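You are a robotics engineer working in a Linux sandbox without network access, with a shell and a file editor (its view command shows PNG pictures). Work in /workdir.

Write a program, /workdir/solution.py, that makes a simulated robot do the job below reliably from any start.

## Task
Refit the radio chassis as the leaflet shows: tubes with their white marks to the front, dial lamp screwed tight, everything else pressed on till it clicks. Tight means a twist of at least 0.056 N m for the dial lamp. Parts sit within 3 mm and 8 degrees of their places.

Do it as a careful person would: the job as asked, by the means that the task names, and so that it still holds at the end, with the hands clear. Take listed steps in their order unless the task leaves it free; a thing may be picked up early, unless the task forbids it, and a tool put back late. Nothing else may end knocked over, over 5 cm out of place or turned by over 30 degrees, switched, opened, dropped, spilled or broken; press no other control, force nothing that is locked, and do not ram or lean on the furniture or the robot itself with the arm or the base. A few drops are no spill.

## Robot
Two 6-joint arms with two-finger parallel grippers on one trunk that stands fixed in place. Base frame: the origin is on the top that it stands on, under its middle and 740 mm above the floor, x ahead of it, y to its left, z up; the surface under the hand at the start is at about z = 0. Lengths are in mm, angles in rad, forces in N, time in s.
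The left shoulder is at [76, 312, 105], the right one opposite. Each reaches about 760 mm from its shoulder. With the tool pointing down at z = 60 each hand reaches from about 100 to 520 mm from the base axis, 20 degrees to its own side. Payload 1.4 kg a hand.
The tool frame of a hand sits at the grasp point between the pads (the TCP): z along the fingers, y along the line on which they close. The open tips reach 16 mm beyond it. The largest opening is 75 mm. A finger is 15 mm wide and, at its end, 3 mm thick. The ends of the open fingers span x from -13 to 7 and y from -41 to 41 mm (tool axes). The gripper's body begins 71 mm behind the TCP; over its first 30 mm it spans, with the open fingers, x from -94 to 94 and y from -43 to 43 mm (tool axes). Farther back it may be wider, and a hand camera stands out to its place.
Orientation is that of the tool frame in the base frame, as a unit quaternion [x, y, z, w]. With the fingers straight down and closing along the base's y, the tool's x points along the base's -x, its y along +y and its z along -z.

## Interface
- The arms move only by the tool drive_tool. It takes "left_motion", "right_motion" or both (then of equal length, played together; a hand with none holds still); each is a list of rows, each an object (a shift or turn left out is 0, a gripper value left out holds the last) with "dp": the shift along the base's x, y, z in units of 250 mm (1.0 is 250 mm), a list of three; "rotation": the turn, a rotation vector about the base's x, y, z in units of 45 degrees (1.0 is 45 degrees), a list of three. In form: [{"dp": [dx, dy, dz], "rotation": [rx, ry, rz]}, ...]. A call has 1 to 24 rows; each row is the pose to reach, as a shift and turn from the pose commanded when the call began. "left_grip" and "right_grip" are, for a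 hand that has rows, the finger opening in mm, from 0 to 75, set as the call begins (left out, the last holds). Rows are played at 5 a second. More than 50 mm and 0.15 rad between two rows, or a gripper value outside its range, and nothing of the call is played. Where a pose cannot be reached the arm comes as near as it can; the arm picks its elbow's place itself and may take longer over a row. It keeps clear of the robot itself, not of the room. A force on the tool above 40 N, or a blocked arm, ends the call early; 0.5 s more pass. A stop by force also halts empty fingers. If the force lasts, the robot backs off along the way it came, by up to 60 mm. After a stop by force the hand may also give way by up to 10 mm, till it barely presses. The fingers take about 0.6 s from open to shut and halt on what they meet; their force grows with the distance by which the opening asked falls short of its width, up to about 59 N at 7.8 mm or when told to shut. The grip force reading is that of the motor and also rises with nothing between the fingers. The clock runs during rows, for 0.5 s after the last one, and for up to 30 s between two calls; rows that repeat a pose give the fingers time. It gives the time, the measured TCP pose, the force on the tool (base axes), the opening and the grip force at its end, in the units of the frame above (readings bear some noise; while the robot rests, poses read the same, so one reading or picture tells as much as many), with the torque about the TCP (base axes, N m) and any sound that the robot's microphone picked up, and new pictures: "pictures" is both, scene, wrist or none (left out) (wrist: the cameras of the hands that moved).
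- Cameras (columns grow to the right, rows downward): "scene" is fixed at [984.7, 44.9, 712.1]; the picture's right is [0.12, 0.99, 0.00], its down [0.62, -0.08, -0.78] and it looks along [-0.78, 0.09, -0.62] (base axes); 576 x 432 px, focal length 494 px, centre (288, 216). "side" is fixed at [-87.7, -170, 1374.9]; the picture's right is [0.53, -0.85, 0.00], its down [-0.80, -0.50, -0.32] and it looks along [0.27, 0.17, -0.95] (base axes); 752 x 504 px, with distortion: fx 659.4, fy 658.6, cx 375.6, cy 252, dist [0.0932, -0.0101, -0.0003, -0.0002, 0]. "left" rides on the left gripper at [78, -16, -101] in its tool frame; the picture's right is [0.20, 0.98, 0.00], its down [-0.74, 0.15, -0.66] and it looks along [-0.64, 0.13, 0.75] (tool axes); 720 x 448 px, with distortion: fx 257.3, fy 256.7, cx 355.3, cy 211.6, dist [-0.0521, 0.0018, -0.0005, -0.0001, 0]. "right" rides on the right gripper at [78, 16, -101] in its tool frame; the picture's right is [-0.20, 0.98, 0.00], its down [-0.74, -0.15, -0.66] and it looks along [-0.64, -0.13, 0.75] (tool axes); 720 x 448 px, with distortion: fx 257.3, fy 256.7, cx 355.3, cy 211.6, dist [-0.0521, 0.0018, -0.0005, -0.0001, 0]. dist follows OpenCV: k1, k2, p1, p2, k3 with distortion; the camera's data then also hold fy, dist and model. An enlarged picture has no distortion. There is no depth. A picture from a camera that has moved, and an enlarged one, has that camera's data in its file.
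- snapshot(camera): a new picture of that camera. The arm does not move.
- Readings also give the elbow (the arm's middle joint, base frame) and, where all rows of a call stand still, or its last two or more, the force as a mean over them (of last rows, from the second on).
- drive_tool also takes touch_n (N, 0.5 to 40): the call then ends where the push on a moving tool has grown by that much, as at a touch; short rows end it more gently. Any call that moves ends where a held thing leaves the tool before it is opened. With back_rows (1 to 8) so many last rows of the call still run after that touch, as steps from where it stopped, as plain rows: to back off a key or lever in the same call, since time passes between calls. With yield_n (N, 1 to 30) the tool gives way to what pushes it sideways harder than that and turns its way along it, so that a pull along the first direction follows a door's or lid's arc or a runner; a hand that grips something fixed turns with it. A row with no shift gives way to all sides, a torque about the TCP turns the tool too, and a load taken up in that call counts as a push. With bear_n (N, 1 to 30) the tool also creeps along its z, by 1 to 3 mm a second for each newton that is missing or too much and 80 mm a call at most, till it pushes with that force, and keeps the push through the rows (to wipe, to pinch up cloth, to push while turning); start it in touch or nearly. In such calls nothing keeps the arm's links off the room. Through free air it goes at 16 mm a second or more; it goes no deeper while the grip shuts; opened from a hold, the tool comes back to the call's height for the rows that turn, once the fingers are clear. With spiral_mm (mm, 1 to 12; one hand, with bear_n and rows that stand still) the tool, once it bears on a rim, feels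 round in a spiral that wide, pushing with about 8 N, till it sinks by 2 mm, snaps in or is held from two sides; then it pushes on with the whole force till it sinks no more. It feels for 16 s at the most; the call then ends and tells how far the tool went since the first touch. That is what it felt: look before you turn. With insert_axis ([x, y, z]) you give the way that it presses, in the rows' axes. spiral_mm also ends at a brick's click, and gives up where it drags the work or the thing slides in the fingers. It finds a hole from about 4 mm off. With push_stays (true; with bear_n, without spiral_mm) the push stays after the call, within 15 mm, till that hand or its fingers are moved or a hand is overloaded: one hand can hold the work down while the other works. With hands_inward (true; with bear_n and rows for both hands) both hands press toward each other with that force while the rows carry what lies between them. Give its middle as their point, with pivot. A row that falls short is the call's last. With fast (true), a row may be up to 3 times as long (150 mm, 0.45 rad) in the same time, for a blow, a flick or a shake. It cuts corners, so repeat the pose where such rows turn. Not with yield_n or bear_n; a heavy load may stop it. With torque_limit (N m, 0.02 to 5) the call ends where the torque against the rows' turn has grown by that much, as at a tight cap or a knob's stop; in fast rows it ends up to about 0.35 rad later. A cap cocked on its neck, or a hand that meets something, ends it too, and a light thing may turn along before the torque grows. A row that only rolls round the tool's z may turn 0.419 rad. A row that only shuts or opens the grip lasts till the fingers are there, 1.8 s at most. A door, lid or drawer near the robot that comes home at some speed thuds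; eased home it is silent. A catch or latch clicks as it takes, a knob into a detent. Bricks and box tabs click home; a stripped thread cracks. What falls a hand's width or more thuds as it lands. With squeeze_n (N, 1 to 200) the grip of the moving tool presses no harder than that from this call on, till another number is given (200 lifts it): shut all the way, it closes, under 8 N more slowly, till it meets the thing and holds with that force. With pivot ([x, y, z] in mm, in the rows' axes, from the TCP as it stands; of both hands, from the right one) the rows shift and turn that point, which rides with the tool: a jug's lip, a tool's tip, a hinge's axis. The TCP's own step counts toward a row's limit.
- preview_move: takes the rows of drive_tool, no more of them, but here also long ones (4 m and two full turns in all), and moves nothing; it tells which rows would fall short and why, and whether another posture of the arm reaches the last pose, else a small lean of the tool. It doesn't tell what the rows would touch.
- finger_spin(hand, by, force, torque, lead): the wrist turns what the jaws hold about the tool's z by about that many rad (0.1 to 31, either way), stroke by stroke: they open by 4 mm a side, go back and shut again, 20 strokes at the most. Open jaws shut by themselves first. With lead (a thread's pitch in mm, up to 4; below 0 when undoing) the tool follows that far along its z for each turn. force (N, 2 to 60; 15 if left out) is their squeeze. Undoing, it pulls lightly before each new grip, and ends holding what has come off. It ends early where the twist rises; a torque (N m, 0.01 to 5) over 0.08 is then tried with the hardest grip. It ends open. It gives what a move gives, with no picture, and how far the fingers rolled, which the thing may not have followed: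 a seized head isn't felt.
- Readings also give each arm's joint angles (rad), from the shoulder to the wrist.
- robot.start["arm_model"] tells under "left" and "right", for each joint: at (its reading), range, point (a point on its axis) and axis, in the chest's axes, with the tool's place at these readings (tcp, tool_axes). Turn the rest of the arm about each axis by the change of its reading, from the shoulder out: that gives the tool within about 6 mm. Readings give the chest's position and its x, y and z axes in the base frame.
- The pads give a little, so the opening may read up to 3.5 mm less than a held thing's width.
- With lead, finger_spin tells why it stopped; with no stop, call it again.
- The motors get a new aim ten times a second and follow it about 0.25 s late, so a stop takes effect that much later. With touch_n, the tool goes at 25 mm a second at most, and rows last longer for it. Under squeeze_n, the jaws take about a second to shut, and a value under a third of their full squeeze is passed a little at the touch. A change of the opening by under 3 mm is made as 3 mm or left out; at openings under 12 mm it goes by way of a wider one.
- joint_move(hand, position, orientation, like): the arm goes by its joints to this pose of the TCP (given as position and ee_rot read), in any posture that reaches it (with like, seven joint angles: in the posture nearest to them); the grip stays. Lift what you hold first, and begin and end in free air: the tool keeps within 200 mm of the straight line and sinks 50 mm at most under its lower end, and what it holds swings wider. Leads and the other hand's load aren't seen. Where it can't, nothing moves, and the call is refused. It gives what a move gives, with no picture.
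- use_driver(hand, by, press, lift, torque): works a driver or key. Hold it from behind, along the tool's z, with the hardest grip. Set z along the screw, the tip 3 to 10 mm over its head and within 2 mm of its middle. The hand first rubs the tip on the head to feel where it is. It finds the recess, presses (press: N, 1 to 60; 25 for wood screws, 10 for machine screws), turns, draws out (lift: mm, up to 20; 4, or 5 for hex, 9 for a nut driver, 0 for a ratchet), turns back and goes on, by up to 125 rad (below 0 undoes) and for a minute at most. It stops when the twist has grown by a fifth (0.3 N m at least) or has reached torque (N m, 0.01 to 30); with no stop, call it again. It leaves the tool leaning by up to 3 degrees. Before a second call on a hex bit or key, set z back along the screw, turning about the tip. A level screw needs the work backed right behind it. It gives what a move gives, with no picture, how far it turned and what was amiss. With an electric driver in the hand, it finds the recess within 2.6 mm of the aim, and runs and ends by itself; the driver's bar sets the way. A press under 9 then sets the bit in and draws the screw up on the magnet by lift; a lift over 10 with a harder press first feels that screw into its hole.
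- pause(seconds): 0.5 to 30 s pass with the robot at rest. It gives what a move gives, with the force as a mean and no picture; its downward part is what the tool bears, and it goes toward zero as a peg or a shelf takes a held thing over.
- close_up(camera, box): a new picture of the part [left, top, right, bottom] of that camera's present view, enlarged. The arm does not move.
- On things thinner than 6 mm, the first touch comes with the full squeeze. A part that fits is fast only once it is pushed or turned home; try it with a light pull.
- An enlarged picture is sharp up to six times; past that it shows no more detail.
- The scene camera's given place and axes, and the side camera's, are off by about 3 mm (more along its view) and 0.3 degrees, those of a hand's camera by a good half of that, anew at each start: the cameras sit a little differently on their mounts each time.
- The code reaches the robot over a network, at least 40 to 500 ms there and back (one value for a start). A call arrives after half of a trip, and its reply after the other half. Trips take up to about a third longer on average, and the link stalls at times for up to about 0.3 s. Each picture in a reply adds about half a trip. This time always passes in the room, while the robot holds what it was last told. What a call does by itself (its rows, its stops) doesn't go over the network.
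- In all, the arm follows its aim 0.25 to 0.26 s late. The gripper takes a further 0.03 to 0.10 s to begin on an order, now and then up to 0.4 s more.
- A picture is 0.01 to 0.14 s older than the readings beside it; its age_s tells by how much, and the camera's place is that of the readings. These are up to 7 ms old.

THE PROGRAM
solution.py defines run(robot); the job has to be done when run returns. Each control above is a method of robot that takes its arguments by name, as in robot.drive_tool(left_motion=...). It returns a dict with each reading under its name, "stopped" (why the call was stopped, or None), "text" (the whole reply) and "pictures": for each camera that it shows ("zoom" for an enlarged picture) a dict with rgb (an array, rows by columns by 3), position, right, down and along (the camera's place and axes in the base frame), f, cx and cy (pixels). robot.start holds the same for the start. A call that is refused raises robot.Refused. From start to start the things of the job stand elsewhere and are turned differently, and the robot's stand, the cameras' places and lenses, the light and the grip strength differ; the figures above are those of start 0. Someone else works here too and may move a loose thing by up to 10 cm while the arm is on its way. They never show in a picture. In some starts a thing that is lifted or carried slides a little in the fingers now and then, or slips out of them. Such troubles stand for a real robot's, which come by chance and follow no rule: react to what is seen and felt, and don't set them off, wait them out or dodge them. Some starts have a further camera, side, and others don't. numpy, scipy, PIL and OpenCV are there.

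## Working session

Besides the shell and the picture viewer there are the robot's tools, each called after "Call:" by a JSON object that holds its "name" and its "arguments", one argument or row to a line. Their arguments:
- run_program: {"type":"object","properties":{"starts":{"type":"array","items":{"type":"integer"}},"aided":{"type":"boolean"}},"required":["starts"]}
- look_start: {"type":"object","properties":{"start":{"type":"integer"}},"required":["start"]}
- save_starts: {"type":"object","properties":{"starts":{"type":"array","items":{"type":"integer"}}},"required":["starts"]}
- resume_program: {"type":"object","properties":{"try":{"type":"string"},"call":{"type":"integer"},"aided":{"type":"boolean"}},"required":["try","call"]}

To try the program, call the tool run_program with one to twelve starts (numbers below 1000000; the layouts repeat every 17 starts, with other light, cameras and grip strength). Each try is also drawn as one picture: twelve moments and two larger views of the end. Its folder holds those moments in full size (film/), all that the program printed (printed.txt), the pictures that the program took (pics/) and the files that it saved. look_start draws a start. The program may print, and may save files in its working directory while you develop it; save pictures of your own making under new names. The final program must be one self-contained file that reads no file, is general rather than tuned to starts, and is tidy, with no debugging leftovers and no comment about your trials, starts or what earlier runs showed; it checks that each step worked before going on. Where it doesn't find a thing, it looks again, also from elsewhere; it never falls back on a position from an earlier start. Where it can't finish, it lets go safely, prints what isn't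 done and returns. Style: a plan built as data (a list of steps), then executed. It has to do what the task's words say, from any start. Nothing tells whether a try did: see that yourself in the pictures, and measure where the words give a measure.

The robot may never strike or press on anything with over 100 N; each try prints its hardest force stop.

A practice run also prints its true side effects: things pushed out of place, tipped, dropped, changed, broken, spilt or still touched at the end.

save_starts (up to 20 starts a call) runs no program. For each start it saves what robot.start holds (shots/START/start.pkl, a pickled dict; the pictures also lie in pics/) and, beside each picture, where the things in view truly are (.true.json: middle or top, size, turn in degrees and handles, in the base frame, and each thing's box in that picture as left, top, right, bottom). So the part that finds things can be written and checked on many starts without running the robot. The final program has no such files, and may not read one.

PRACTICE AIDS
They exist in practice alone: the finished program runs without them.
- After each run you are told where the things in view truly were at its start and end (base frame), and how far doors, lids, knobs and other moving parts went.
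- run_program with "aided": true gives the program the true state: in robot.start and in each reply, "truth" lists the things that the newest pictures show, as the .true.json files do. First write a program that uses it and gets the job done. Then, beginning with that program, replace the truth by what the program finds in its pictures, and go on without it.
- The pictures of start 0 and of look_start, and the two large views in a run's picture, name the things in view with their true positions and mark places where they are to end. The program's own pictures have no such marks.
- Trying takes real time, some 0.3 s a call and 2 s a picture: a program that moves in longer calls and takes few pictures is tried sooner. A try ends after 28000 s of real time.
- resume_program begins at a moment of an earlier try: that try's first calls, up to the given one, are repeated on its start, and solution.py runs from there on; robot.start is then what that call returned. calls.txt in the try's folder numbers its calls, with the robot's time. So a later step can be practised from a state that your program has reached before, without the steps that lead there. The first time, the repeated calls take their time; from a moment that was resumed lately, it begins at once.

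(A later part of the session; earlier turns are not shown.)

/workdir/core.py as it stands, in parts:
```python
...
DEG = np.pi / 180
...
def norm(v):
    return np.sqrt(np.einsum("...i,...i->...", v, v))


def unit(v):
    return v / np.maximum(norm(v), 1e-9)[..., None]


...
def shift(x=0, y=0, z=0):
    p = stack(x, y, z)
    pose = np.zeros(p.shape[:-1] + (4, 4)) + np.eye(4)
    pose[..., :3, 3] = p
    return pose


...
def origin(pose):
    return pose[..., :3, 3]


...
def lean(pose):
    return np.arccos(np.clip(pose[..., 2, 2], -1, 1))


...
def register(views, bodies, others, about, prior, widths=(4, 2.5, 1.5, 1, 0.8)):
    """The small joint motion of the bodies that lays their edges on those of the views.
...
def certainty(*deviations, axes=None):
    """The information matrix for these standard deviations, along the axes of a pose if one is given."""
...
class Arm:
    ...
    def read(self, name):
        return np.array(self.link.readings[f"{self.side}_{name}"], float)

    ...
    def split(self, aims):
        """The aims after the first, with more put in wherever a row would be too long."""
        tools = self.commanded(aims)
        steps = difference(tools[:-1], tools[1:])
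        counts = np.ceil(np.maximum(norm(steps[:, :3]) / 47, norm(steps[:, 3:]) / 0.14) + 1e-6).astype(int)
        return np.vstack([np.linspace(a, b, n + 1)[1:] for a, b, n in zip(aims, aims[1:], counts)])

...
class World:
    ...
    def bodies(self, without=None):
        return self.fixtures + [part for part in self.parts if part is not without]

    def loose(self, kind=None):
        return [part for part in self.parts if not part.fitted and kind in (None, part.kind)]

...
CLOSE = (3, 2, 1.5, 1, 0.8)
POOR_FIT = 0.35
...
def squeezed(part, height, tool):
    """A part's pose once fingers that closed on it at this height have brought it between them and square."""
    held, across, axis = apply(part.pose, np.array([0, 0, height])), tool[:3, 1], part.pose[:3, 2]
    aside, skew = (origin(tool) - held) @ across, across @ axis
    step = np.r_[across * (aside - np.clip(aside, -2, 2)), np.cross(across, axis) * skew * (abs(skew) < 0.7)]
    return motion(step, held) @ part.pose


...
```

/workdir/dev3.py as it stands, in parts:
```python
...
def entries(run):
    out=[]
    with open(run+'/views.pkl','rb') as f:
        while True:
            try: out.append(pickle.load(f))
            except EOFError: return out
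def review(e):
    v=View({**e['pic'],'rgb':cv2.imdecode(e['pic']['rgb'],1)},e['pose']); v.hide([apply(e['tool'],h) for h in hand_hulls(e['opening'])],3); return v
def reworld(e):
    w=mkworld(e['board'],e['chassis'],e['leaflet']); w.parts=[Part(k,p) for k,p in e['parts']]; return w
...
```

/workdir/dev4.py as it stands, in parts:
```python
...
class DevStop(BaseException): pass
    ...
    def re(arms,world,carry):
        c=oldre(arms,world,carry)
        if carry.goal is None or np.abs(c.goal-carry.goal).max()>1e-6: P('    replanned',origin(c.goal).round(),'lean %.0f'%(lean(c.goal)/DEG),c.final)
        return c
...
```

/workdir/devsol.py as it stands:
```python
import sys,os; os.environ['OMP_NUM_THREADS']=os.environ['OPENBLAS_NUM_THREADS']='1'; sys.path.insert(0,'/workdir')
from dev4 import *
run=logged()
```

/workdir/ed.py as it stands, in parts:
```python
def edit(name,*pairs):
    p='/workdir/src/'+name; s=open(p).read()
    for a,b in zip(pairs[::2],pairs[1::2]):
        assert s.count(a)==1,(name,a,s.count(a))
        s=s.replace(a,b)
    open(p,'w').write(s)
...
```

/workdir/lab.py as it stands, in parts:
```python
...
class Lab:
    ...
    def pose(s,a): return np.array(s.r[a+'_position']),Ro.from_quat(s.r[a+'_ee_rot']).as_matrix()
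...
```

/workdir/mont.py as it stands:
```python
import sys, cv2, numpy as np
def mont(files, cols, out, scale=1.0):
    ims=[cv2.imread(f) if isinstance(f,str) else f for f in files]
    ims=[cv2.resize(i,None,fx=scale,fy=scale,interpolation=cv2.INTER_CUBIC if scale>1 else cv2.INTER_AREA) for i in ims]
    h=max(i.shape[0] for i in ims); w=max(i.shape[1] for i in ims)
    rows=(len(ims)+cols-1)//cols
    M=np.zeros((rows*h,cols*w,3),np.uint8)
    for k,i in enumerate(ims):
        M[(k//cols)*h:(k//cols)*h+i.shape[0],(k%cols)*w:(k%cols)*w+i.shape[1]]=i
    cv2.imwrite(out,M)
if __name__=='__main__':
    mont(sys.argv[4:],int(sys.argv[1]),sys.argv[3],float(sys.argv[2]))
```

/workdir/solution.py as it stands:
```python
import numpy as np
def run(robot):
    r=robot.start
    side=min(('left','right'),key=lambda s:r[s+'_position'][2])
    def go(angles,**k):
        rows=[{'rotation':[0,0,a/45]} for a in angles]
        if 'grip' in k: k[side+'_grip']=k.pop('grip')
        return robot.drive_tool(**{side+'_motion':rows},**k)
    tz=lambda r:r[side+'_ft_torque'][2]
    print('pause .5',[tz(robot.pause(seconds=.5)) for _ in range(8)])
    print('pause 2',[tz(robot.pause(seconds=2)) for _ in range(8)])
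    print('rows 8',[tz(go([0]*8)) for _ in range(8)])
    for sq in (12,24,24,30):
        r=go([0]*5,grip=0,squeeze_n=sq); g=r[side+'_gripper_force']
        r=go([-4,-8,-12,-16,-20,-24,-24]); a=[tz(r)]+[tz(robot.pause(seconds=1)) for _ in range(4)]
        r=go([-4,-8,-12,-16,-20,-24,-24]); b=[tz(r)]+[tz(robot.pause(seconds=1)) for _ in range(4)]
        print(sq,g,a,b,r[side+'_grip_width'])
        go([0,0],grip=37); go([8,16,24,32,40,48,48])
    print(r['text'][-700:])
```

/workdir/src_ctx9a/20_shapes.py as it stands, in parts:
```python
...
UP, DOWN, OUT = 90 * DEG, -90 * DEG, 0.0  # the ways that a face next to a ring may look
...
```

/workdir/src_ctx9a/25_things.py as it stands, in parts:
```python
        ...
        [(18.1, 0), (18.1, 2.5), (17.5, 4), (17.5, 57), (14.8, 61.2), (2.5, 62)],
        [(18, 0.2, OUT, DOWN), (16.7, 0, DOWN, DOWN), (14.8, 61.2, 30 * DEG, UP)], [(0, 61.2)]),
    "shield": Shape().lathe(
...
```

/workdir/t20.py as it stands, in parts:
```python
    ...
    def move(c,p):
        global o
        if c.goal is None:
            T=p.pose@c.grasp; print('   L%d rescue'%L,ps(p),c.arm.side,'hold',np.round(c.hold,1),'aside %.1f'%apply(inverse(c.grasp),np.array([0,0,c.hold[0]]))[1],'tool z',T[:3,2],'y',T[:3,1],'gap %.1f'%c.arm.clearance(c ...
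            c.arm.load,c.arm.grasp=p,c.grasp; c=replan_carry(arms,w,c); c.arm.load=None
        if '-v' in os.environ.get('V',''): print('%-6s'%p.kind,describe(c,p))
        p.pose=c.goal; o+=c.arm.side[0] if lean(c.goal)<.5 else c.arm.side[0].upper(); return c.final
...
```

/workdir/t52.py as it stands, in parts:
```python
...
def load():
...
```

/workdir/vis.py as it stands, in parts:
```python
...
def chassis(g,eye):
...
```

Call:
{"name": "resume_program", "arguments": {
  "try": "022_start67",
  "call": 153
}}

```text
start 67: the program ran to its end; ended at 491 s after 76 calls; force stops 0; side effects: none; picture: runs/024_start67/film.png
truly, at the start (base frame, mm): radio chassis middle [369.0, 42.0, 57.0], turned -90.0 degrees; large glass tube middle [431.0, 412.0, 67.0], turned -90.0 degrees; small glass tube middle [431.0, 347.0, 53.0], turned -70.0 degrees; small glass tube middle [431.0, 282.0, 53.0], turned -105.0 degrees; black metal tube middle [356.0, 412.0, 44.0], turned -115.0 degrees; black metal tube middle [356.0, 347.0, 44.0], turned -80.0 degrees; silver tube shield middle [422.0, -210.0, 29.0], turned 30.0 degrees; silver tube shield middle [452.0, -348.0, 29.0], turned 16.0 degrees; copper coil cover middle [344.0, -210.0, 27.0], turned -26.0 degrees; copper coil cover middle [260.0, -199.0, 27.0], turned 84.0 degrees; cream knob middle [384.0, -357.0, 19.0], turned 69.0 degrees; cream knob middle [148.0, -280.0, 10.0], turned -6.0 degrees; cream knob middle [203.0, -373.0, 10.0], turned 32.0 degrees; dial lamp middle [281.0, 322.0, 33.0], turned -90.0 degrees; brown felt board middle [357.0, 42.0, 13.0], turned -90.0 degrees; radio leaflet middle [612.0, -31.0, 133.0], turned -88.0 degrees
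truly, at the end (base frame, mm): radio chassis middle [368.0, 43.0, 57.0], turned -90.0 degrees; large glass tube middle [431.0, 412.0, 67.0], turned -90.0 degrees; small glass tube middle [431.0, 347.0, 53.0], turned -70.0 degrees; small glass tube middle [431.0, 282.0, 53.0], turned -105.0 degrees; black metal tube middle [356.0, 412.0, 44.0], turned -115.0 degrees; black metal tube middle [356.0, 347.0, 44.0], turned -80.0 degrees; silver tube shield middle [422.0, -210.0, 29.0], turned 30.0 degrees; silver tube shield middle [452.0, -348.0, 29.0], turned 16.0 degrees; copper coil cover middle [343.0, -210.0, 27.0], turned -26.0 degrees; copper coil cover middle [260.0, -198.0, 27.0], turned 84.0 degrees; cream knob middle [383.0, -357.0, 19.0], turned 69.0 degrees; cream knob middle [148.0, -280.0, 10.0], turned -6.0 degrees; cream knob middle [203.0, -373.0, 10.0], turned 32.0 degrees; dial lamp middle [356.0, 128.0, 75.0], turned -153.0 degrees; brown felt board middle [357.0, 42.0, 13.0], turned -90.0 degrees; radio leaflet middle [612.0, -31.0, 133.0], turned -88.0 degrees
pause .5 [0.02, -0.02, 0.03, -0.02, -0.03, -0.01, 0.03, -0.02]
pause 2 [0.01, -0.05, -0.02, -0.01, 0.02, 0.01, 0.02, -0.02]
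rows 8 [-0.03, -0.06, -0.03, 0.0, 0.0, 0.0, -0.05, -0.04]
12 12.6 [0.15, 0.15, 0.12, 0.11, 0.09] [0.13, 0.15, 0.08, 0.1, 0.12] 15.4
24 20.6 [0.22, 0.17, 0.1, 0.15, 0.11] [0.19, 0.06, 0.03, 0.0, 0.04] 14.6
24 20.8 [0.2, 0.19, 0.18, 0.13, 0.14] [0.19, 0.15, 0.12, 0.05, 0.12] 15.1
30 27.0 [0.26, 0.13, 0.14, 0.14, 0.15] [0.04, 0.01, 0.02, 0.0, 0.03] 13.4
92, -0.006, 0.016]
left_ft_force: [-2.7, 1.5, -0.5]
left_ft_torque: [0.04, -0.03, 0.04]
left_grip_width: 13.4
left_gripper_force: 25.8
left_joint angles: [0.433, 0.393, 0.0, 1.482, 1.234, 1.576, 0.679]
left_elbow: [169.9, 249.1, 349.0]
right_position: [183.5, -470.4, 259.7]
right_ee_rot: [0.442, 0.845, -0.135, 0.271]
right_ft_force: [0.2, 0.0, 0.1]
right_ft_torque: [0.0, 0.02, -0.01]
right_grip_width: 75.0
right_gripper_force: 0.1
right_joint angles: [-0.949, -0.475, 0.0, 1.689, 1.314, 1.567, 0.016]
right_elbow: [1.0, -218.0, 340.0]
left joints allow a turn about the tool's z of: [2.793, -1.396]
chest position: [0.1, 0.0, 104.9]
chest axes: [[1.0, 0.0, 0.0], [0.0, 1.0, 0.0], [0.0, 0.0, 1.0]]
```

```bash
cd /workdir; cp devsol.py solution.py; grep -E "look" runs/022_start62/log.txt | awk '$1>=545 && $1<=570' | cut -c1-150; grep -E "Setback|  plan |replanned" runs/022_start62/log.txt | awk '/^ *[0-9]+ /{n=$1} n>=590' | cut -c1-190 | head -30; grep -n "^def " dev3.py
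```

```text
 545 1131   look r q0.76 n576 ch q0.68 n225 [-0.1 -0.3  1. ] [-0.1  0.2 -0.1]
 548 1140   look r q0.67 n484 ch q0.63 n326 [ 0.8 -0.1 -1.3] [-0.2 -0.2  0.2]
 550 1142   look r q0.66 n301 ch q0.67 n204 [ 0.9  0.3 -0.9] [ 0.2 -0.2 -0.3]
 552 1144   look r q0.66 n304 ch q0.68 n208 [-0.8  0.8  0.7] [-0.1 -0.1  0.1]
 554 1146   look r q0.69 n282 ch q0.70 n219 [ 0.9 -0.  -0.6] [ 0.1 -0.1  0.1]
 556 1148   look r q0.72 n227 ch q0.72 n212 [-0.6 -0.4  0. ] [-0.1  0.1  0. ]
 560 1157   look r q0.80 n140 ch q0.77 n89 [-0.3 -0.3  1.4] [ 0.2  0.2 -0. ]
 563 1160   look r q0.81 n101 ch q0.78 n54 [-0.2 -0.2 -0. ] [-0.  0. -0.]
 567 1166   look r q0.80 n95 ch q0.75 n48 [ 0.2 -0.5 -0.5] [-0.1 -0.  -0. ]
 569 1168   look r q0.81 n102 ch q0.78 n54 [-0.1  0.8  0.8] [ 0.1 -0.1  0.1]
 599 1208     replanned [130.  80.   0.] lean 0 False
Setback in 'press on coil cover 1 of 2': the coil cover did not go home.
 640 1261     replanned [ 190. -180.    0.] lean 0 False
Setback in 'press on coil cover 1 of 2': the coil cover did not go home.
 687 1324     replanned [ 190. -180.    0.] lean 0 False
Setback in 'press on coil cover 1 of 2': the coil cover did not go home.
 730 1388     replanned [130.   0.   0.] lean 0 False
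Setback in 'press on coil cover 1 of 2': the coil cover did not go home.
 773 1452     replanned [130.  60.   0.] lean 0 False
Setback in 'press on coil cover 1 of 2': the coil cover did not go home.
 814 1507     replanned [ 190. -140.    0.] lean 0 False
Setback in 'press on coil cover 1 of 2': the coil cover did not go home.
 856 1571     replanned [ 190. -160.    0.] lean 0 False
Setback in 'press on coil cover 1 of 2': the coil cover did not go home.
 904 1642     replanned [ 190. -180.    0.] lean 0 False
Setback in 'press on coil cover 1 of 2': the coil cover did not go home.
 948 1710     replanned [199. -28.  18.] lean 90 False
 960 1734   plan cover@[ 428. -261.   28.] lean 90  right h42 pitch  -90 -> rest [ 382. -231.   27.] lean 90 cost 9.6  q [  6.  33.  -6. -24.  -1.  -8.] | [ 11.  18.  16. -32.  -1. -57.] 2.9
 960 1734   plan cover@[172. -40.  18.] lean 90  left  h50 pitch  -50 -> rest [130. -20.   0.] lean 0 cost 6.3  q [ -86.   31.    0.  -16.  -37. -113.] | [-48.  13.  40. -55.  50. -95.] 1.1s
 964 1748   plan cover@[ 428. -261.   28.] lean 90  right h42 pitch  -90 -> rest [ 382. -231.   27.] lean 90 cost 9.6  q [  6.  33.  -7. -24.  -1.  -8.] | [ 11.  18.  16. -32.  -1. -57.] 2.9
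 964 1748   plan cover@[177. -41.  19.] lean 89 insp left  h50 pitch  -50 -> rest [130. -20.   0.] lean 0 cost 6.1  q [ -84.   30.    1.  -17.  -37. -113.] | [-48.  13.  40. -55.  50. -95.] 
 984 1788   plan cover@[ 428. -261.   28.] lean 90  right h42 pitch  -90 -> rest [ 382. -231.   27.] lean 90 cost 9.6  q [  6.  33.  -7. -24.  -1.  -8.] | [ 11.  18.  16. -32.  -1. -57.] 3.3
 984 1788   plan cover@[127. -19.  31.] lean 0  left  h42 pitch   20 -> SEAT [419.  60.  49.] lean 0 cost 0.2  q [-78.   6.  26. -50.  -5. -18.] | [-33.  29. -15. -30.   9.  25.] 0.1s
 988 1799   plan cover@[ 428. -261.   28.] lean 90  right h42 pitch  -90 -> rest [ 382. -231.   27.] lean 90 cost 9.6  q [  6.  33.  -7. -24.  -1.  -8.] | [ 11.  18.  16. -32.  -1. -57.] 3.2
 988 1799   plan cover@[127. -19.  32.] lean 0 insp left  h42 pitch   20 -> SEAT [419.  60.  49.] lean 0 cost 0.2  q [-78.   6.  26. -50.  -5. -18.] | [-33.  28. -15. -31.   9.  24.] 0.1s
Setback in 'press on coil cover 1 of 2': there is no free path.
22:def entries(run):
28:def review(e):
30:def reworld(e):
32:def survey_world(S):
36:def start_no(): return int(os.getcwd().split('start')[-1])
37:def draw(view,bodies,others=(),k=1,col=(0,255,0),im=None):
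43:def crop(im,view,pt,half,k=1):
47:def aided_job(robot):
50:def survey(job,sides=('left','right')):
60:def truth_of(job,part):
63:def report(job,arm,part,goal,tag):
66:def _refit(s,part,views,prior,about=None):
70:def logged(f):
77:def choose(job,kind,at):
81:def zoom(job,arm,name):
83:def zoom_view(job,arm,view,point,half,name):
89:def zooms(run):
```

```bash
cd /workdir; cat t73.py; python3 t73.py 022_start62 548 550 554 556 560 567
```

```text
from dev4 import *
import sys
E=entries(sys.argv[1]); ims=[]
for e in E:
    if e['n'] in map(int,sys.argv[2:]):
        v=review(e); w=reworld(e); p=w.parts[e['load']] if e['load'] is not None else min(w.parts,key=lambda p:norm(p.middle-origin(e['tool'])))
        k=5; raw=cv2.resize(v.rgb[...,::-1],None,fx=k,fy=k,interpolation=cv2.INTER_CUBIC)
        ims.append(np.vstack([crop(raw,v,p.middle,230,k),crop(draw(v,[p],w.bodies(p),k),v,p.middle,230,k)]))
cv2.imwrite('v/held.png',np.hstack(ims))Traceback (most recent call last):
  File "/workdir/t73.py", line 3, in <module>
    E=entries(sys.argv[1]); ims=[]
  File "/workdir/dev3.py", line 24, in entries
    with open(run+'/views.pkl','rb') as f:
         ~~~~^^^^^^^^^^^^^^^^^^^^^^^
FileNotFoundError: [Errno 2] No such file or directory: '022_start62/views.pkl'
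```

View /workdir/v/held.png

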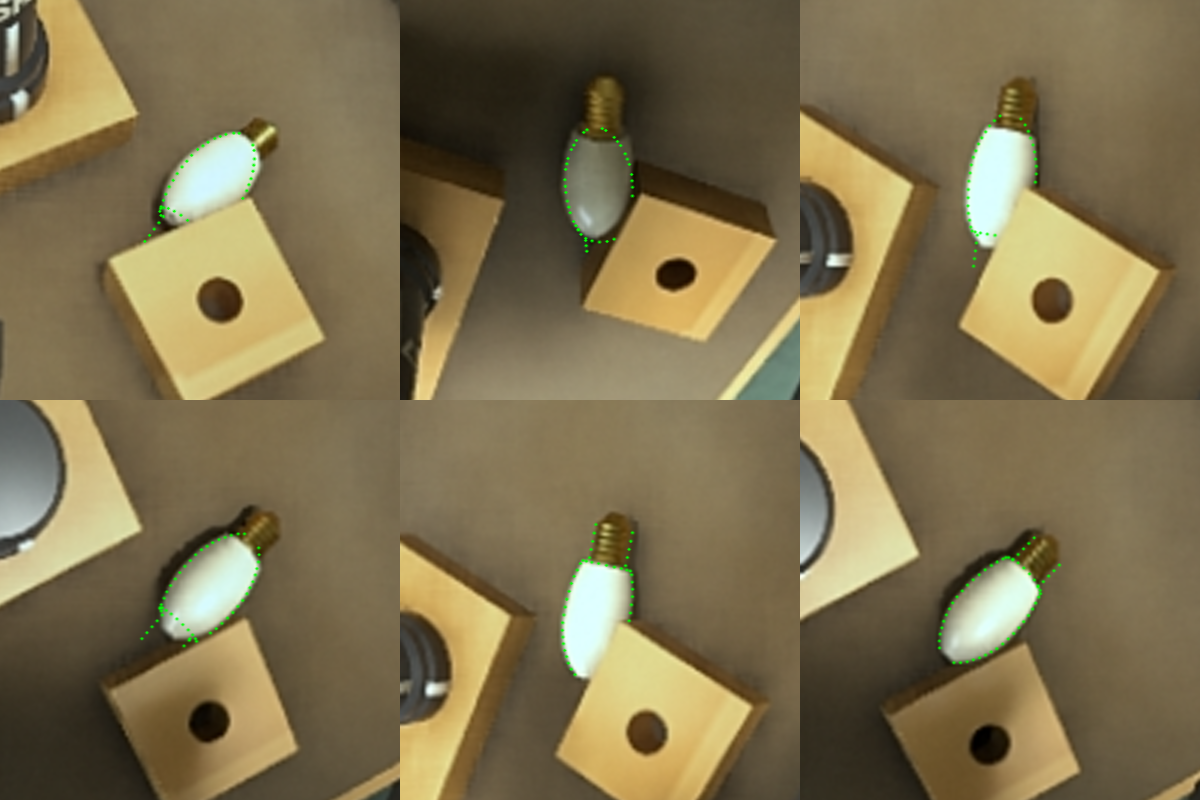

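```bash
cd /workdir; python3 t73.py runs/022_start62 548 554 556 567
```

```text
(no output)
```

View /workdir/v/held.png

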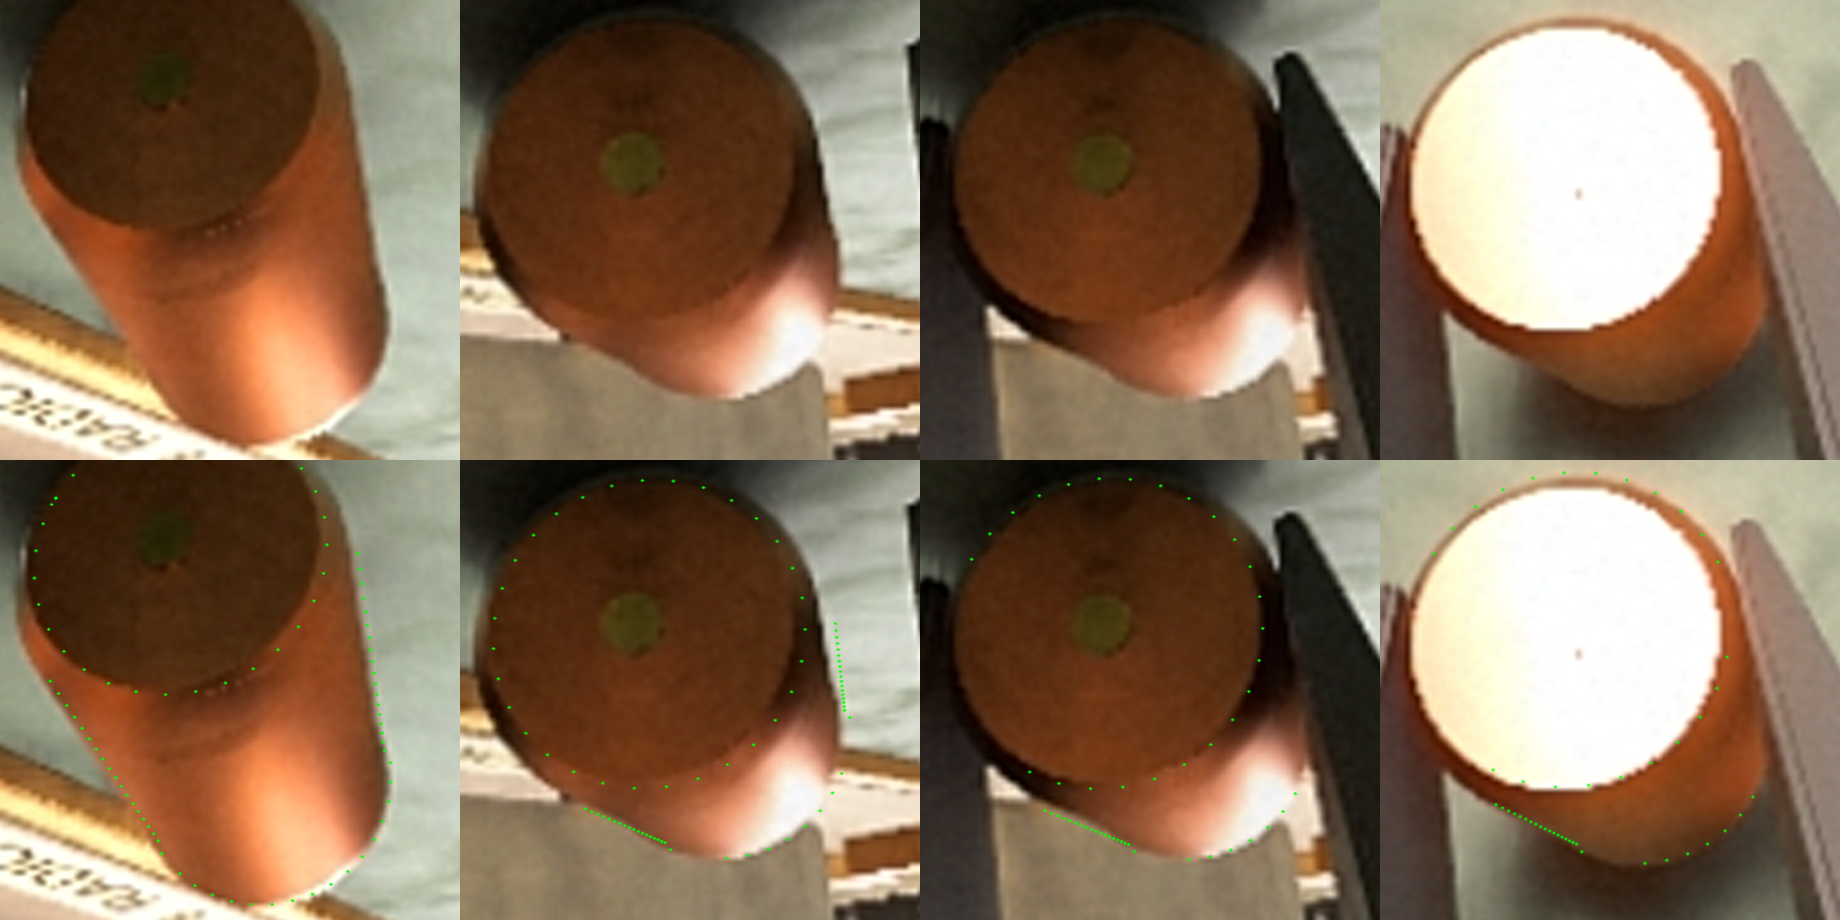

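```bash
cd /workdir; cat src/20_shapes.py; sed -n '/^def register/,$p' src/30_vision.py; grep -n "def certainty" -A10 src/10_geometry.py; cat t75.py
```

```text
# ---------------------------------------------------------------- shapes of things

FAR = 60.0  # distances are exact up to here
UP, DOWN, OUT = 90 * DEG, -90 * DEG, 0.0  # the ways that a face next to a ring may look


class Shape:
    """The solid volume of a rigid thing and the edges that a camera sees of it."""

    def __init__(self):
        self.solids = []
        self.creases = np.zeros((0, 4, 3))  # point, tangent and the normals of both faces
        self.walls = np.zeros((0, 5))  # axis x, axis y, radius, height, slope
        self.low, self.high = np.full(3, np.inf), np.full(3, -np.inf)

    def _solid(self, low, high, distance):
        self.solids.append((np.array(low), np.array(high), distance))
        self.low, self.high = np.minimum(self.low, low), np.maximum(self.high, high)
        self.corners = stack(*grid(*zip(self.low, self.high)))

    def _crease(self, *vectors):
        self.creases = np.vstack([self.creases, np.stack(np.broadcast_arrays(*vectors), 1)])

    def line(self, a, b, faces=((0, 0, 1), (0, 0, 1)), step=5):
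        a, b = np.array(a, float), np.array(b, float)
        length = norm(b - a)
        if length > 8:
            along = unit(b - a)
            self._crease(a + np.outer(spread(2, length - 2, step), along), along, *faces)
        return self

    def rectangle(self, low, high, z, foot=False, step=5):
        corners = [(low[0], low[1], z), (high[0], low[1], z), (high[0], high[1], z), (low[0], high[1], z)]
        for i, side in enumerate([(0, -1, 0), (1, 0, 0), (0, 1, 0), (-1, 0, 0)]):
            self.line(corners[i], corners[(i + 1) % 4], (side, side if foot else (0, 0, 1)), step)
        return self

    def block(self, low, high, top=True, foot=False, step=5, slope=0):
        """A box whose front may slope back."""
        middle, half = np.add(low, high) / 2, np.subtract(high, low) / 2

        def distance(points):
            beyond = np.abs(points - middle) - half
            if slope:
                front = (points[:, 2] * slope + low[0] - points[:, 0]) / np.hypot(1, slope)
                beyond[:, 0] = np.maximum(beyond[:, 0], front)
            return norm(np.maximum(beyond, 0)) + np.minimum(beyond.max(-1), 0)

        self._solid(low, high, distance)
        if top:
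            self.rectangle(low, high, high[2], False, step)
        if foot:
            self.rectangle(low, high, low[2], True, step)
        return self

    def lathe(self, profile, rings=(), walls=(), at=(0, 0), step=3):
        """A body of revolution from (radius, height) corners, with its rings and its outline."""
        radii, heights = np.array(profile, float).T
        widest, bottom, top, cell = radii.max(), heights[0], heights[-1], 0.25
        r, z = np.arange(0, widest + FAR, cell), np.arange(bottom - FAR, top + FAR, cell)
        inside = r[:, None] <= np.interp(z, heights, radii, -1, -1)
        table = np.float32(ndimage.distance_transform_edt(~inside) - ndimage.distance_transform_edt(inside)) * cell

        def distance(points):
            i = np.hypot(points[:, 0] - at[0], points[:, 1] - at[1]) / cell + 0.5
            j = (points[:, 2] - z[0]) / cell + 0.5
            return table[i.astype(int).clip(0, len(r) - 1), j.astype(int).clip(0, len(z) - 1)]

        self._solid((at[0] - widest, at[1] - widest, bottom), (at[0] + widest, at[1] + widest, top), distance)
        for radius, height, *faces in rings:
            a = spread(0, 2 * np.pi, min(step / radius, 0.6))
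            c, s = np.cos(a), np.sin(a)
            self._crease(stack(at[0] + radius * c, at[1] + radius * s, height), stack(-s, c, 0),
                         *[stack(c * np.cos(face), s * np.cos(face), np.sin(face)) for face in faces])
        for (r0, z0), (r1, z1) in zip(profile, profile[1:]):
            if z1 > z0 and any(low <= z0 and z1 <= high for low, high in walls):
                t = spread(0, 1, step / np.hypot(r1 - r0, z1 - z0))
                wall = stack(*at, r0 + t * (r1 - r0), z0 + t * (z1 - z0), (r1 - r0) / (z1 - z0))
                self.walls = np.vstack([self.walls, wall])
        self.profile, self.belly = (radii, heights), np.average(z, weights=inside.sum(0) ** 3.0)
        return self

    def skin(self, step):
        """Points on the side of a body of revolution."""
        radii, heights = self.profile
        z, a = grid(np.linspace(0, heights[-1], 2 + int(heights[-1] / step)), spread(0, 2 * np.pi, step / radii.max()))
        r = np.interp(z, heights, radii)
        return stack(r * np.cos(a), r * np.sin(a), z)

    def distance(self, points, reach):
        result = np.full(len(points), float(reach))
        lowest, highest = points.min(0), points.max(0)
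        for low, high, distance in self.solids:
            if (lowest < high + reach).all() and (highest > low - reach).all():
                near = within(points, low - reach, high + reach)
                result[near] = np.minimum(result[near], distance(points[near]))
        return result

    def edges(self, eye, thin=1):
        """Edge points, their tangents and whether they face the eye (or each of many eyes)."""
        eye = eye[..., None, :]
        point, tangent, face_a, face_b = np.moveaxis(self.creases[::thin], 1, 0)
        sight = unit(eye - point)
        facing = [np.maximum((sight * face_a).sum(-1), (sight * face_b).sum(-1)) > 0.05]
        points, tangents = [point + 0 * sight], [tangent + 0 * sight]
        x, y, radius, z, slope = self.walls[::thin].T
        dx, dy = eye[..., 0] - x, eye[..., 1] - y
        grazing = (radius + slope * (eye[..., 2] - z)) / np.maximum(np.hypot(dx, dy), 1e-6)
        for sign in (1, -1):
            a = np.arctan2(dy, dx) + sign * np.arccos(grazing.clip(-1, 1))
            points.append(stack(x + radius * np.cos(a), y + radius * np.sin(a), z))
            tangents.append(stack(slope * np.cos(a), slope * np.sin(a), 1))
            facing.append(np.abs(grazing) < 0.97)
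        return np.concatenate(points, -2), np.concatenate(tangents, -2), np.concatenate(facing, -1)


class Body:
    """A shape at a pose."""

    def __init__(self, shape, pose):
        self.shape, self.pose = shape, pose


def within(points, low, high):
    """The indices of the points inside a box."""
    index = np.flatnonzero(points[:, 2] < high[2])
    for axis in (1, 0, 2):
        column = points[index, axis]
        index = index[(column > low[axis]) & (column < high[axis])]
    return index


def distance_to(bodies, points, reach=FAR):
    """How far the points are from the table and the nearest body, up to reach; negative inside."""
    flat = points.reshape(-1, 3)
    result = np.minimum(flat[:, 2], reach)
    for body in bodies:
        corners = apply(body.pose, body.shape.corners)
        near = within(flat, corners.min(0) - reach, corners.max(0) + reach)
        if len(near):
            result[near] = np.minimum(result[near], body.shape.distance(apply(inverse(body.pose), flat[near]), reach))
    return result.reshape(points.shape[:-1])
def register(views, bodies, others, about, prior, widths=(4, 2.5, 1.5, 1, 0.8)):
    """The small joint motion of the bodies that lays their edges on those of the views.

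    The prior is the information matrix of that motion about the given point.
    """
    def edges(view, move):
        found = []
        for body in bodies:
            pose = move @ body.pose
            points, tangents, facing = body.shape.edges(origin(inverse(pose) @ view.pose))
            found.append((apply(pose, points), rotate(pose, tangents), facing))
        return [np.concatenate(column) for column in zip(*found)]

    move, total, visible = np.eye(4), np.zeros(6), []
    for view in views:
        points, _, facing = edges(view, move)
        facing[facing] = view.sees(points[facing], [*bodies, *others])
        visible.append(facing)
    for width in widths:
        rows = []
        for view, seen in zip(views, visible):
            points, tangents, facing = edges(view, move)
            keep = seen & facing & view.shows(points)
            if keep.any():
                points = points[keep]
                uv, normal = view.normals(points, tangents[keep])
                slope = stack(*[((view.project(points + 0.01 * e) - uv) * normal).sum(1) * 100 for e in np.eye(3)])
                rows.append((np.c_[slope, np.cross(points - about, slope)],
                             *view.edge_peaks(uv, normal, 3 * width + 1)))
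        if not rows:
            return Fit(np.eye(4), np.zeros((6, 6)), 0.0, 0)
        jacobian, place, strength = (np.vstack(column) for column in zip(*rows))
        step = np.zeros(6)
        for _ in range(6):
            belief = strength * np.exp(-0.5 * ((place - (jacobian @ step)[:, None]) / width) ** 2)
            support = belief.sum(1)
            aim = (belief * place).sum(1) / (support + 1e-9)
            weight = support / (support + 0.15)
            weighted = jacobian.T * weight / (2 * width) ** 2
            information = weighted @ jacobian
            step = np.linalg.solve(information + prior, weighted @ aim - prior @ total)
        move, total = motion(step, about) @ move, total + step
    return Fit(move, information, weight.mean(), len(weight))


def certainty(*deviations, axes=None):
    """The information matrix for these standard deviations, along the axes of a pose if one is given."""
    information = np.diag(1 / np.square(np.array(deviations, float)))
    if axes is None:
        return information
    turned = np.kron(np.eye(2), axes[:3, :3])
    return turned @ information @ turned.T
"fit quality on recorded views"
from dev4 import *
import glob,collections
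Q=collections.defaultdict(list)
for run in sorted(glob.glob('runs/021_*'))[::2]:
    for e in entries(run):
        if e['quality']<.6: continue
        w=reworld(e); p=w.parts[e['load']] if e['load'] is not None else min(w.parts,key=lambda p:norm(p.middle-origin(e['tool'])),default=None)
        if p is None or norm(p.middle-origin(e['tool']))>90 or p.kind in('small','large'): continue
        v=review(e); held=e['load'] is not None
        f=register([v],[p],w.bodies(p),p.middle,certainty(2,2,1.2 if held else .1,.004,.004,.03),CLOSE)
        p.pose=f.move@p.pose
        T=[t for t in e['truth'] if p.kind in t['name']]; c=[x for x in e['truth'] if 'chassis' in x['name']]
        if not T or not c: continue
        t=min(T,key=lambda t:norm(np.array(t['centre'])-p.middle)); d=np.array(t['centre'])-np.r_[c[0]['centre'][:2]-origin(w.chassis.pose)[:2],0]-p.middle
        d=d@np.array([np.r_[unit((p.middle-origin(v.pose))[:2]),0],np.cross((0,0,1),np.r_[unit((p.middle-origin(v.pose))[:2]),0]),(0,0,1)]).T
        Q[p.kind,'held' if held else 'lying' if lean(p.pose)>1 else 'up'].append([f.quality,*d])
np.set_printoptions(precision=2)
for k in sorted(Q): a=np.array(Q[k]); print(k,len(a),'q mean %.2f p5 %.2f'%(a[:,0].mean(),np.percentile(a[:,0],5)),'bias',np.median(a[:,1:],0),'sd',a[:,1:].std(0))
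```

```bash
cd /workdir; cat > t83.py <<'E'
"along-sight bias by view angle; cached views"
from dev4 import *
import glob,collections
if not os.path.exists('near.pkl'):
    out=[]
    for run in sorted(glob.glob('runs/022_*')):
        k=0
        for e in entries(run):
            if e['quality']<.6 or not e['truth']: continue
            w=reworld(e); p=w.parts[e['load']] if e['load'] is not None else min(w.parts,key=lambda p:norm(p.middle-origin(e['tool'])),default=None)
            if p is None or norm(p.middle-origin(e['tool']))>90 or p.kind in('small','large','lamp') or p.fitted: continue
            a=np.arccos(unit(origin(e['pose'])-p.middle)@p.pose[:3,2])/DEG
            k+=1
            if k%(2 if a<35 else 6)==0: out.append((run,e))
    pickle.dump(out,open('near.pkl','wb'))
Q=collections.defaultdict(list)
for run,e in pickle.load(open('near.pkl','rb')):
    w=reworld(e); held=e['load'] is not None; p=w.parts[e['load']] if held else min(w.parts,key=lambda p:norm(p.middle-origin(e['tool'])))
    T=[t for t in e['truth'] if p.kind in t['name']]; c=[x for x in e['truth'] if 'chassis' in x['name']]
    if not T or not c: continue
    v=review(e)
    t=min(T,key=lambda t:norm(np.array(t['centre'])-p.middle)); true=np.array(t['centre'])-np.r_[c[0]['centre'][:2]-origin(w.chassis.pose)[:2],0]
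    s=unit(origin(v.pose)-p.middle); p.pose=shift(*s*((true-p.middle)@s))@p.pose
    for _ in range(2):
        f=register([v],[p],w.bodies(p),p.middle,certainty(2.5,2.5,2.5,.004,.004,.01),CLOSE); p.pose=f.move@p.pose
    a=np.arccos(s@p.pose[:3,2])/DEG
    Q[p.kind,int(np.digitize(a,(25,35,50,75,110)))].append([f.quality,f.count,(p.middle-true)@s])
for k in sorted(Q): a=np.array(Q[k]); print(k,len(a),'q %.2f n %.0f'%(a[:,0].mean(),a[:,1].mean()),'toward cam %.1f sd %.1f'%(np.median(a[:,2]),a[:,2].std()))
E
time python3 t83.py
```

```text
('black', 0) 1 q 0.54 n 79 toward cam 1.4 sd 0.0
('black', 1) 15 q 0.68 n 83 toward cam 0.3 sd 1.0
('black', 2) 10 q 0.61 n 55 toward cam -0.6 sd 0.8
('black', 3) 10 q 0.68 n 57 toward cam -1.4 sd 1.2
('black', 4) 1 q 0.69 n 30 toward cam -4.2 sd 0.0
('cover', 0) 97 q 0.79 n 53 toward cam 2.3 sd 1.0
('cover', 1) 7 q 0.77 n 88 toward cam 0.8 sd 1.5
('cover', 2) 8 q 0.80 n 89 toward cam 0.1 sd 1.1
('cover', 3) 25 q 0.77 n 61 toward cam -0.2 sd 0.7
('cover', 4) 6 q 0.79 n 64 toward cam 0.4 sd 0.7
('cover', 5) 4 q 0.72 n 107 toward cam -0.7 sd 0.4
('knob', 0) 8 q 0.59 n 53 toward cam 0.9 sd 1.2
('knob', 1) 10 q 0.68 n 73 toward cam 1.4 sd 1.3
('knob', 2) 21 q 0.68 n 79 toward cam 0.3 sd 1.0
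('knob', 3) 11 q 0.63 n 74 toward cam 0.2 sd 1.6
('knob', 4) 5 q 0.65 n 52 toward cam -1.7 sd 2.4
('shield', 0) 18 q 0.76 n 93 toward cam 1.1 sd 0.8
('shield', 1) 4 q 0.49 n 93 toward cam -0.5 sd 0.5
('shield', 2) 2 q 0.71 n 124 toward cam 0.9 sd 1.3
('shield', 3) 23 q 0.73 n 94 toward cam -0.2 sd 0.8
('shield', 4) 13 q 0.67 n 74 toward cam 0.4 sd 1.3
('shield', 5) 8 q 0.70 n 82 toward cam 0.7 sd 1.2
real	3m10.049s
user	3m9.226s
sys	0m0.920s
```

```bash
cd /workdir; python3 - <<'E'
from ed import *
edit('20_shapes.py','UP, DOWN, OUT = 90 * DEG, -90 * DEG, 0.0  # the ways that a face next to a ring may look',
 'UP, DOWN, OUT = 90 * DEG, -90 * DEG, 0.0  # the ways that a face next to a ring may look\nBEHIND = (180 * DEG, 180 * DEG)  # for a rounded ring, which shows only as the far side of the outline')
edit('25_things.py','[(18, 0.2, OUT, DOWN), (16.7, 0, DOWN, DOWN), (14.8, 61.2, 30 * DEG, UP)], [(0, 61.2)]),','[(18, 0.2, OUT, DOWN), (16.7, 0, DOWN, DOWN), (17.3, 57.8, *BEHIND), (14.8, 61.2, 30 * DEG, UP)], [(0, 61.2)]),')
E
python3 build.py; time python3 t83.py | grep cover; python3 t73.py runs/022_start62 548 554 556 567
```

```text
('cover', 0) 97 q 0.77 n 64 toward cam 2.1 sd 1.0
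('cover', 1) 7 q 0.76 n 105 toward cam 0.5 sd 1.2
('cover', 2) 8 q 0.79 n 99 toward cam -0.1 sd 1.1
('cover', 3) 25 q 0.77 n 63 toward cam -0.2 sd 0.7
('cover', 4) 6 q 0.78 n 65 toward cam 0.4 sd 0.7
('cover', 5) 4 q 0.72 n 107 toward cam -0.7 sd 0.4
real	0m32.561s
user	0m32.457s
sys	0m0.245s
```

```bash
cd /workdir; cat > t84.py <<'E'
"replay the checks of each take with other priors"
from dev4 import *
import glob,re
if not os.path.exists('takes.pkl'):
    out=[]
    for run in sorted(glob.glob('runs/02[12]_*')):
        L=open(run+'/log.txt').read().split('\n'); E={e['n']:e for e in entries(run)}; cur=None
        for l in L:
            if ' TAKE ' in l: cur=[]
            elif cur is not None and re.search(r' fit (cover|shield|knob|lamp) ',l): cur.append(int(l.split()[0])); kind=l.split()[3]
            elif ' DELIVER ' in l or 'Setback' in l:
                if cur and 'DELIVER' in l:
                    e=E[cur[-1]]; p=min([p for k,p in e['parts'] if k==kind],key=lambda p:norm(origin(p)-origin(e['tool'])))
                    s=unit(origin(e['pose'])-origin(e['tool']))
                    if s[2]<.55: out.append((run,kind,[E[n] for n in cur]))
                cur=None
    pickle.dump(out,open('takes.pkl','wb'))
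R=[]
for run,kind,es in pickle.load(open('takes.pkl','rb')):
    e=es[-1]; w=reworld(es[0]); p=min(w.loose(kind),key=lambda p:norm(p.middle-origin(e['tool']))); p0=p.pose
    T=[t for t in e['truth'] if kind in t['name']]; c=[x for x in e['truth'] if 'chassis' in x['name']]
    if not T or not c: continue
    t=min(T,key=lambda t:norm(np.array(t['centre'])-p.middle)); true=np.array(t['centre'])-np.r_[c[0]['centre'][:2]-origin(w.chassis.pose)[:2],0]
    V=[review(e) for e in es]; s=unit(origin(V[-1].pose)-p.middle); row=[(p.middle-true)@s]
    for sig in (50,.5,.25,.1):
        p.pose=p0
        for v in V:
            if v is V[-1]: p.pose=squeezed(p,p.spec.holds[0][0],e['tool'])
            s1=np.r_[unit(origin(v.pose)-p.middle),0,0,0]
            f=register([v],[p],w.bodies(p),p.middle,certainty(2.5,2.5,.1,.004,.004,.03*np.sin(lean(p.pose))+.001)+np.outer(s1,s1)/sig**2,CLOSE)
            if f.quality>POOR_FIT: p.pose=f.move@p.pose
        row+=[(p.middle-true)@s]
    R.append(row)
    if np.abs(row).max()>2.5: print(run[5:],es[0]['n'],kind,'elev %.2f axis %.2f'%(s[2],s@p.pose[:3,2]),np.array(row))
np.set_printoptions(precision=2); R=np.array(R); print(len(R),R.mean(0),np.sqrt((R**2).mean(0)))
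E
time python3 t84.py
```

```text
021_start117 412 cover elev 0.22 axis 0.97 [ 0.3 -2.7 -1.8 -0.1  0.3]
021_start43 547 shield elev 0.20 axis 0.97 [1.3 3.4 3.  2.3 1.7]
021_start43 613 knob elev 0.45 axis 0.43 [3.  3.9 4.  3.9 3.3]
021_start43 672 knob elev 0.47 axis 0.82 [2.2 4.  3.6 2.8 2.3]
021_start44 450 cover elev 0.23 axis 0.97 [1.3 4.2 3.2 2.  1.4]
021_start48 589 shield elev -0.03 axis 0.03 [ 0.1 -3.   1.   0.5  0.2]
022_start51 626 shield elev 0.21 axis 0.97 [-2.5 -1.9 -1.9 -2.2 -2.4]
022_start55 460 cover elev 0.23 axis 0.97 [1.  2.9 2.  1.4 1.1]
022_start55 591 shield elev 0.62 axis 0.62 [-0.8 -4.3 -0.9 -0.9 -0.8]
022_start59 466 cover elev 0.62 axis 0.62 [-3.2 -3.7 -3.6 -3.4 -3.2]
022_start61 61 shield elev 0.22 axis 0.98 [-1.7 -5.6 -2.5 -2.1 -1.8]
022_start61 408 cover elev 0.21 axis 0.97 [-0.7  3.5  0.2 -0.4 -0.6]
022_start61 466 cover elev 0.21 axis 0.97 [-1.   3.3  2.  -0.5 -0.9]
022_start61 529 shield elev 0.49 axis 0.49 [-1.3 -2.8 -1.1 -1.1 -1.3]
022_start62 548 cover elev 0.20 axis 0.97 [1.3 3.1 2.4 1.8 1.4]
022_start63 43 cover elev 0.34 axis 0.92 [0.9 3.9 1.2 1.  1. ]
022_start63 562 shield elev 0.34 axis 0.93 [1.2 2.8 2.2 1.6 1.3]
022_start79 478 cover elev 0.37 axis 0.92 [1.9 6.1 2.  2.  1.9]
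144 [0.03 0.25 0.19 0.11 0.05] [0.97 1.67 1.22 1.05 0.98]
real	0m39.478s
user	0m37.063s
sys	0m2.360s
```

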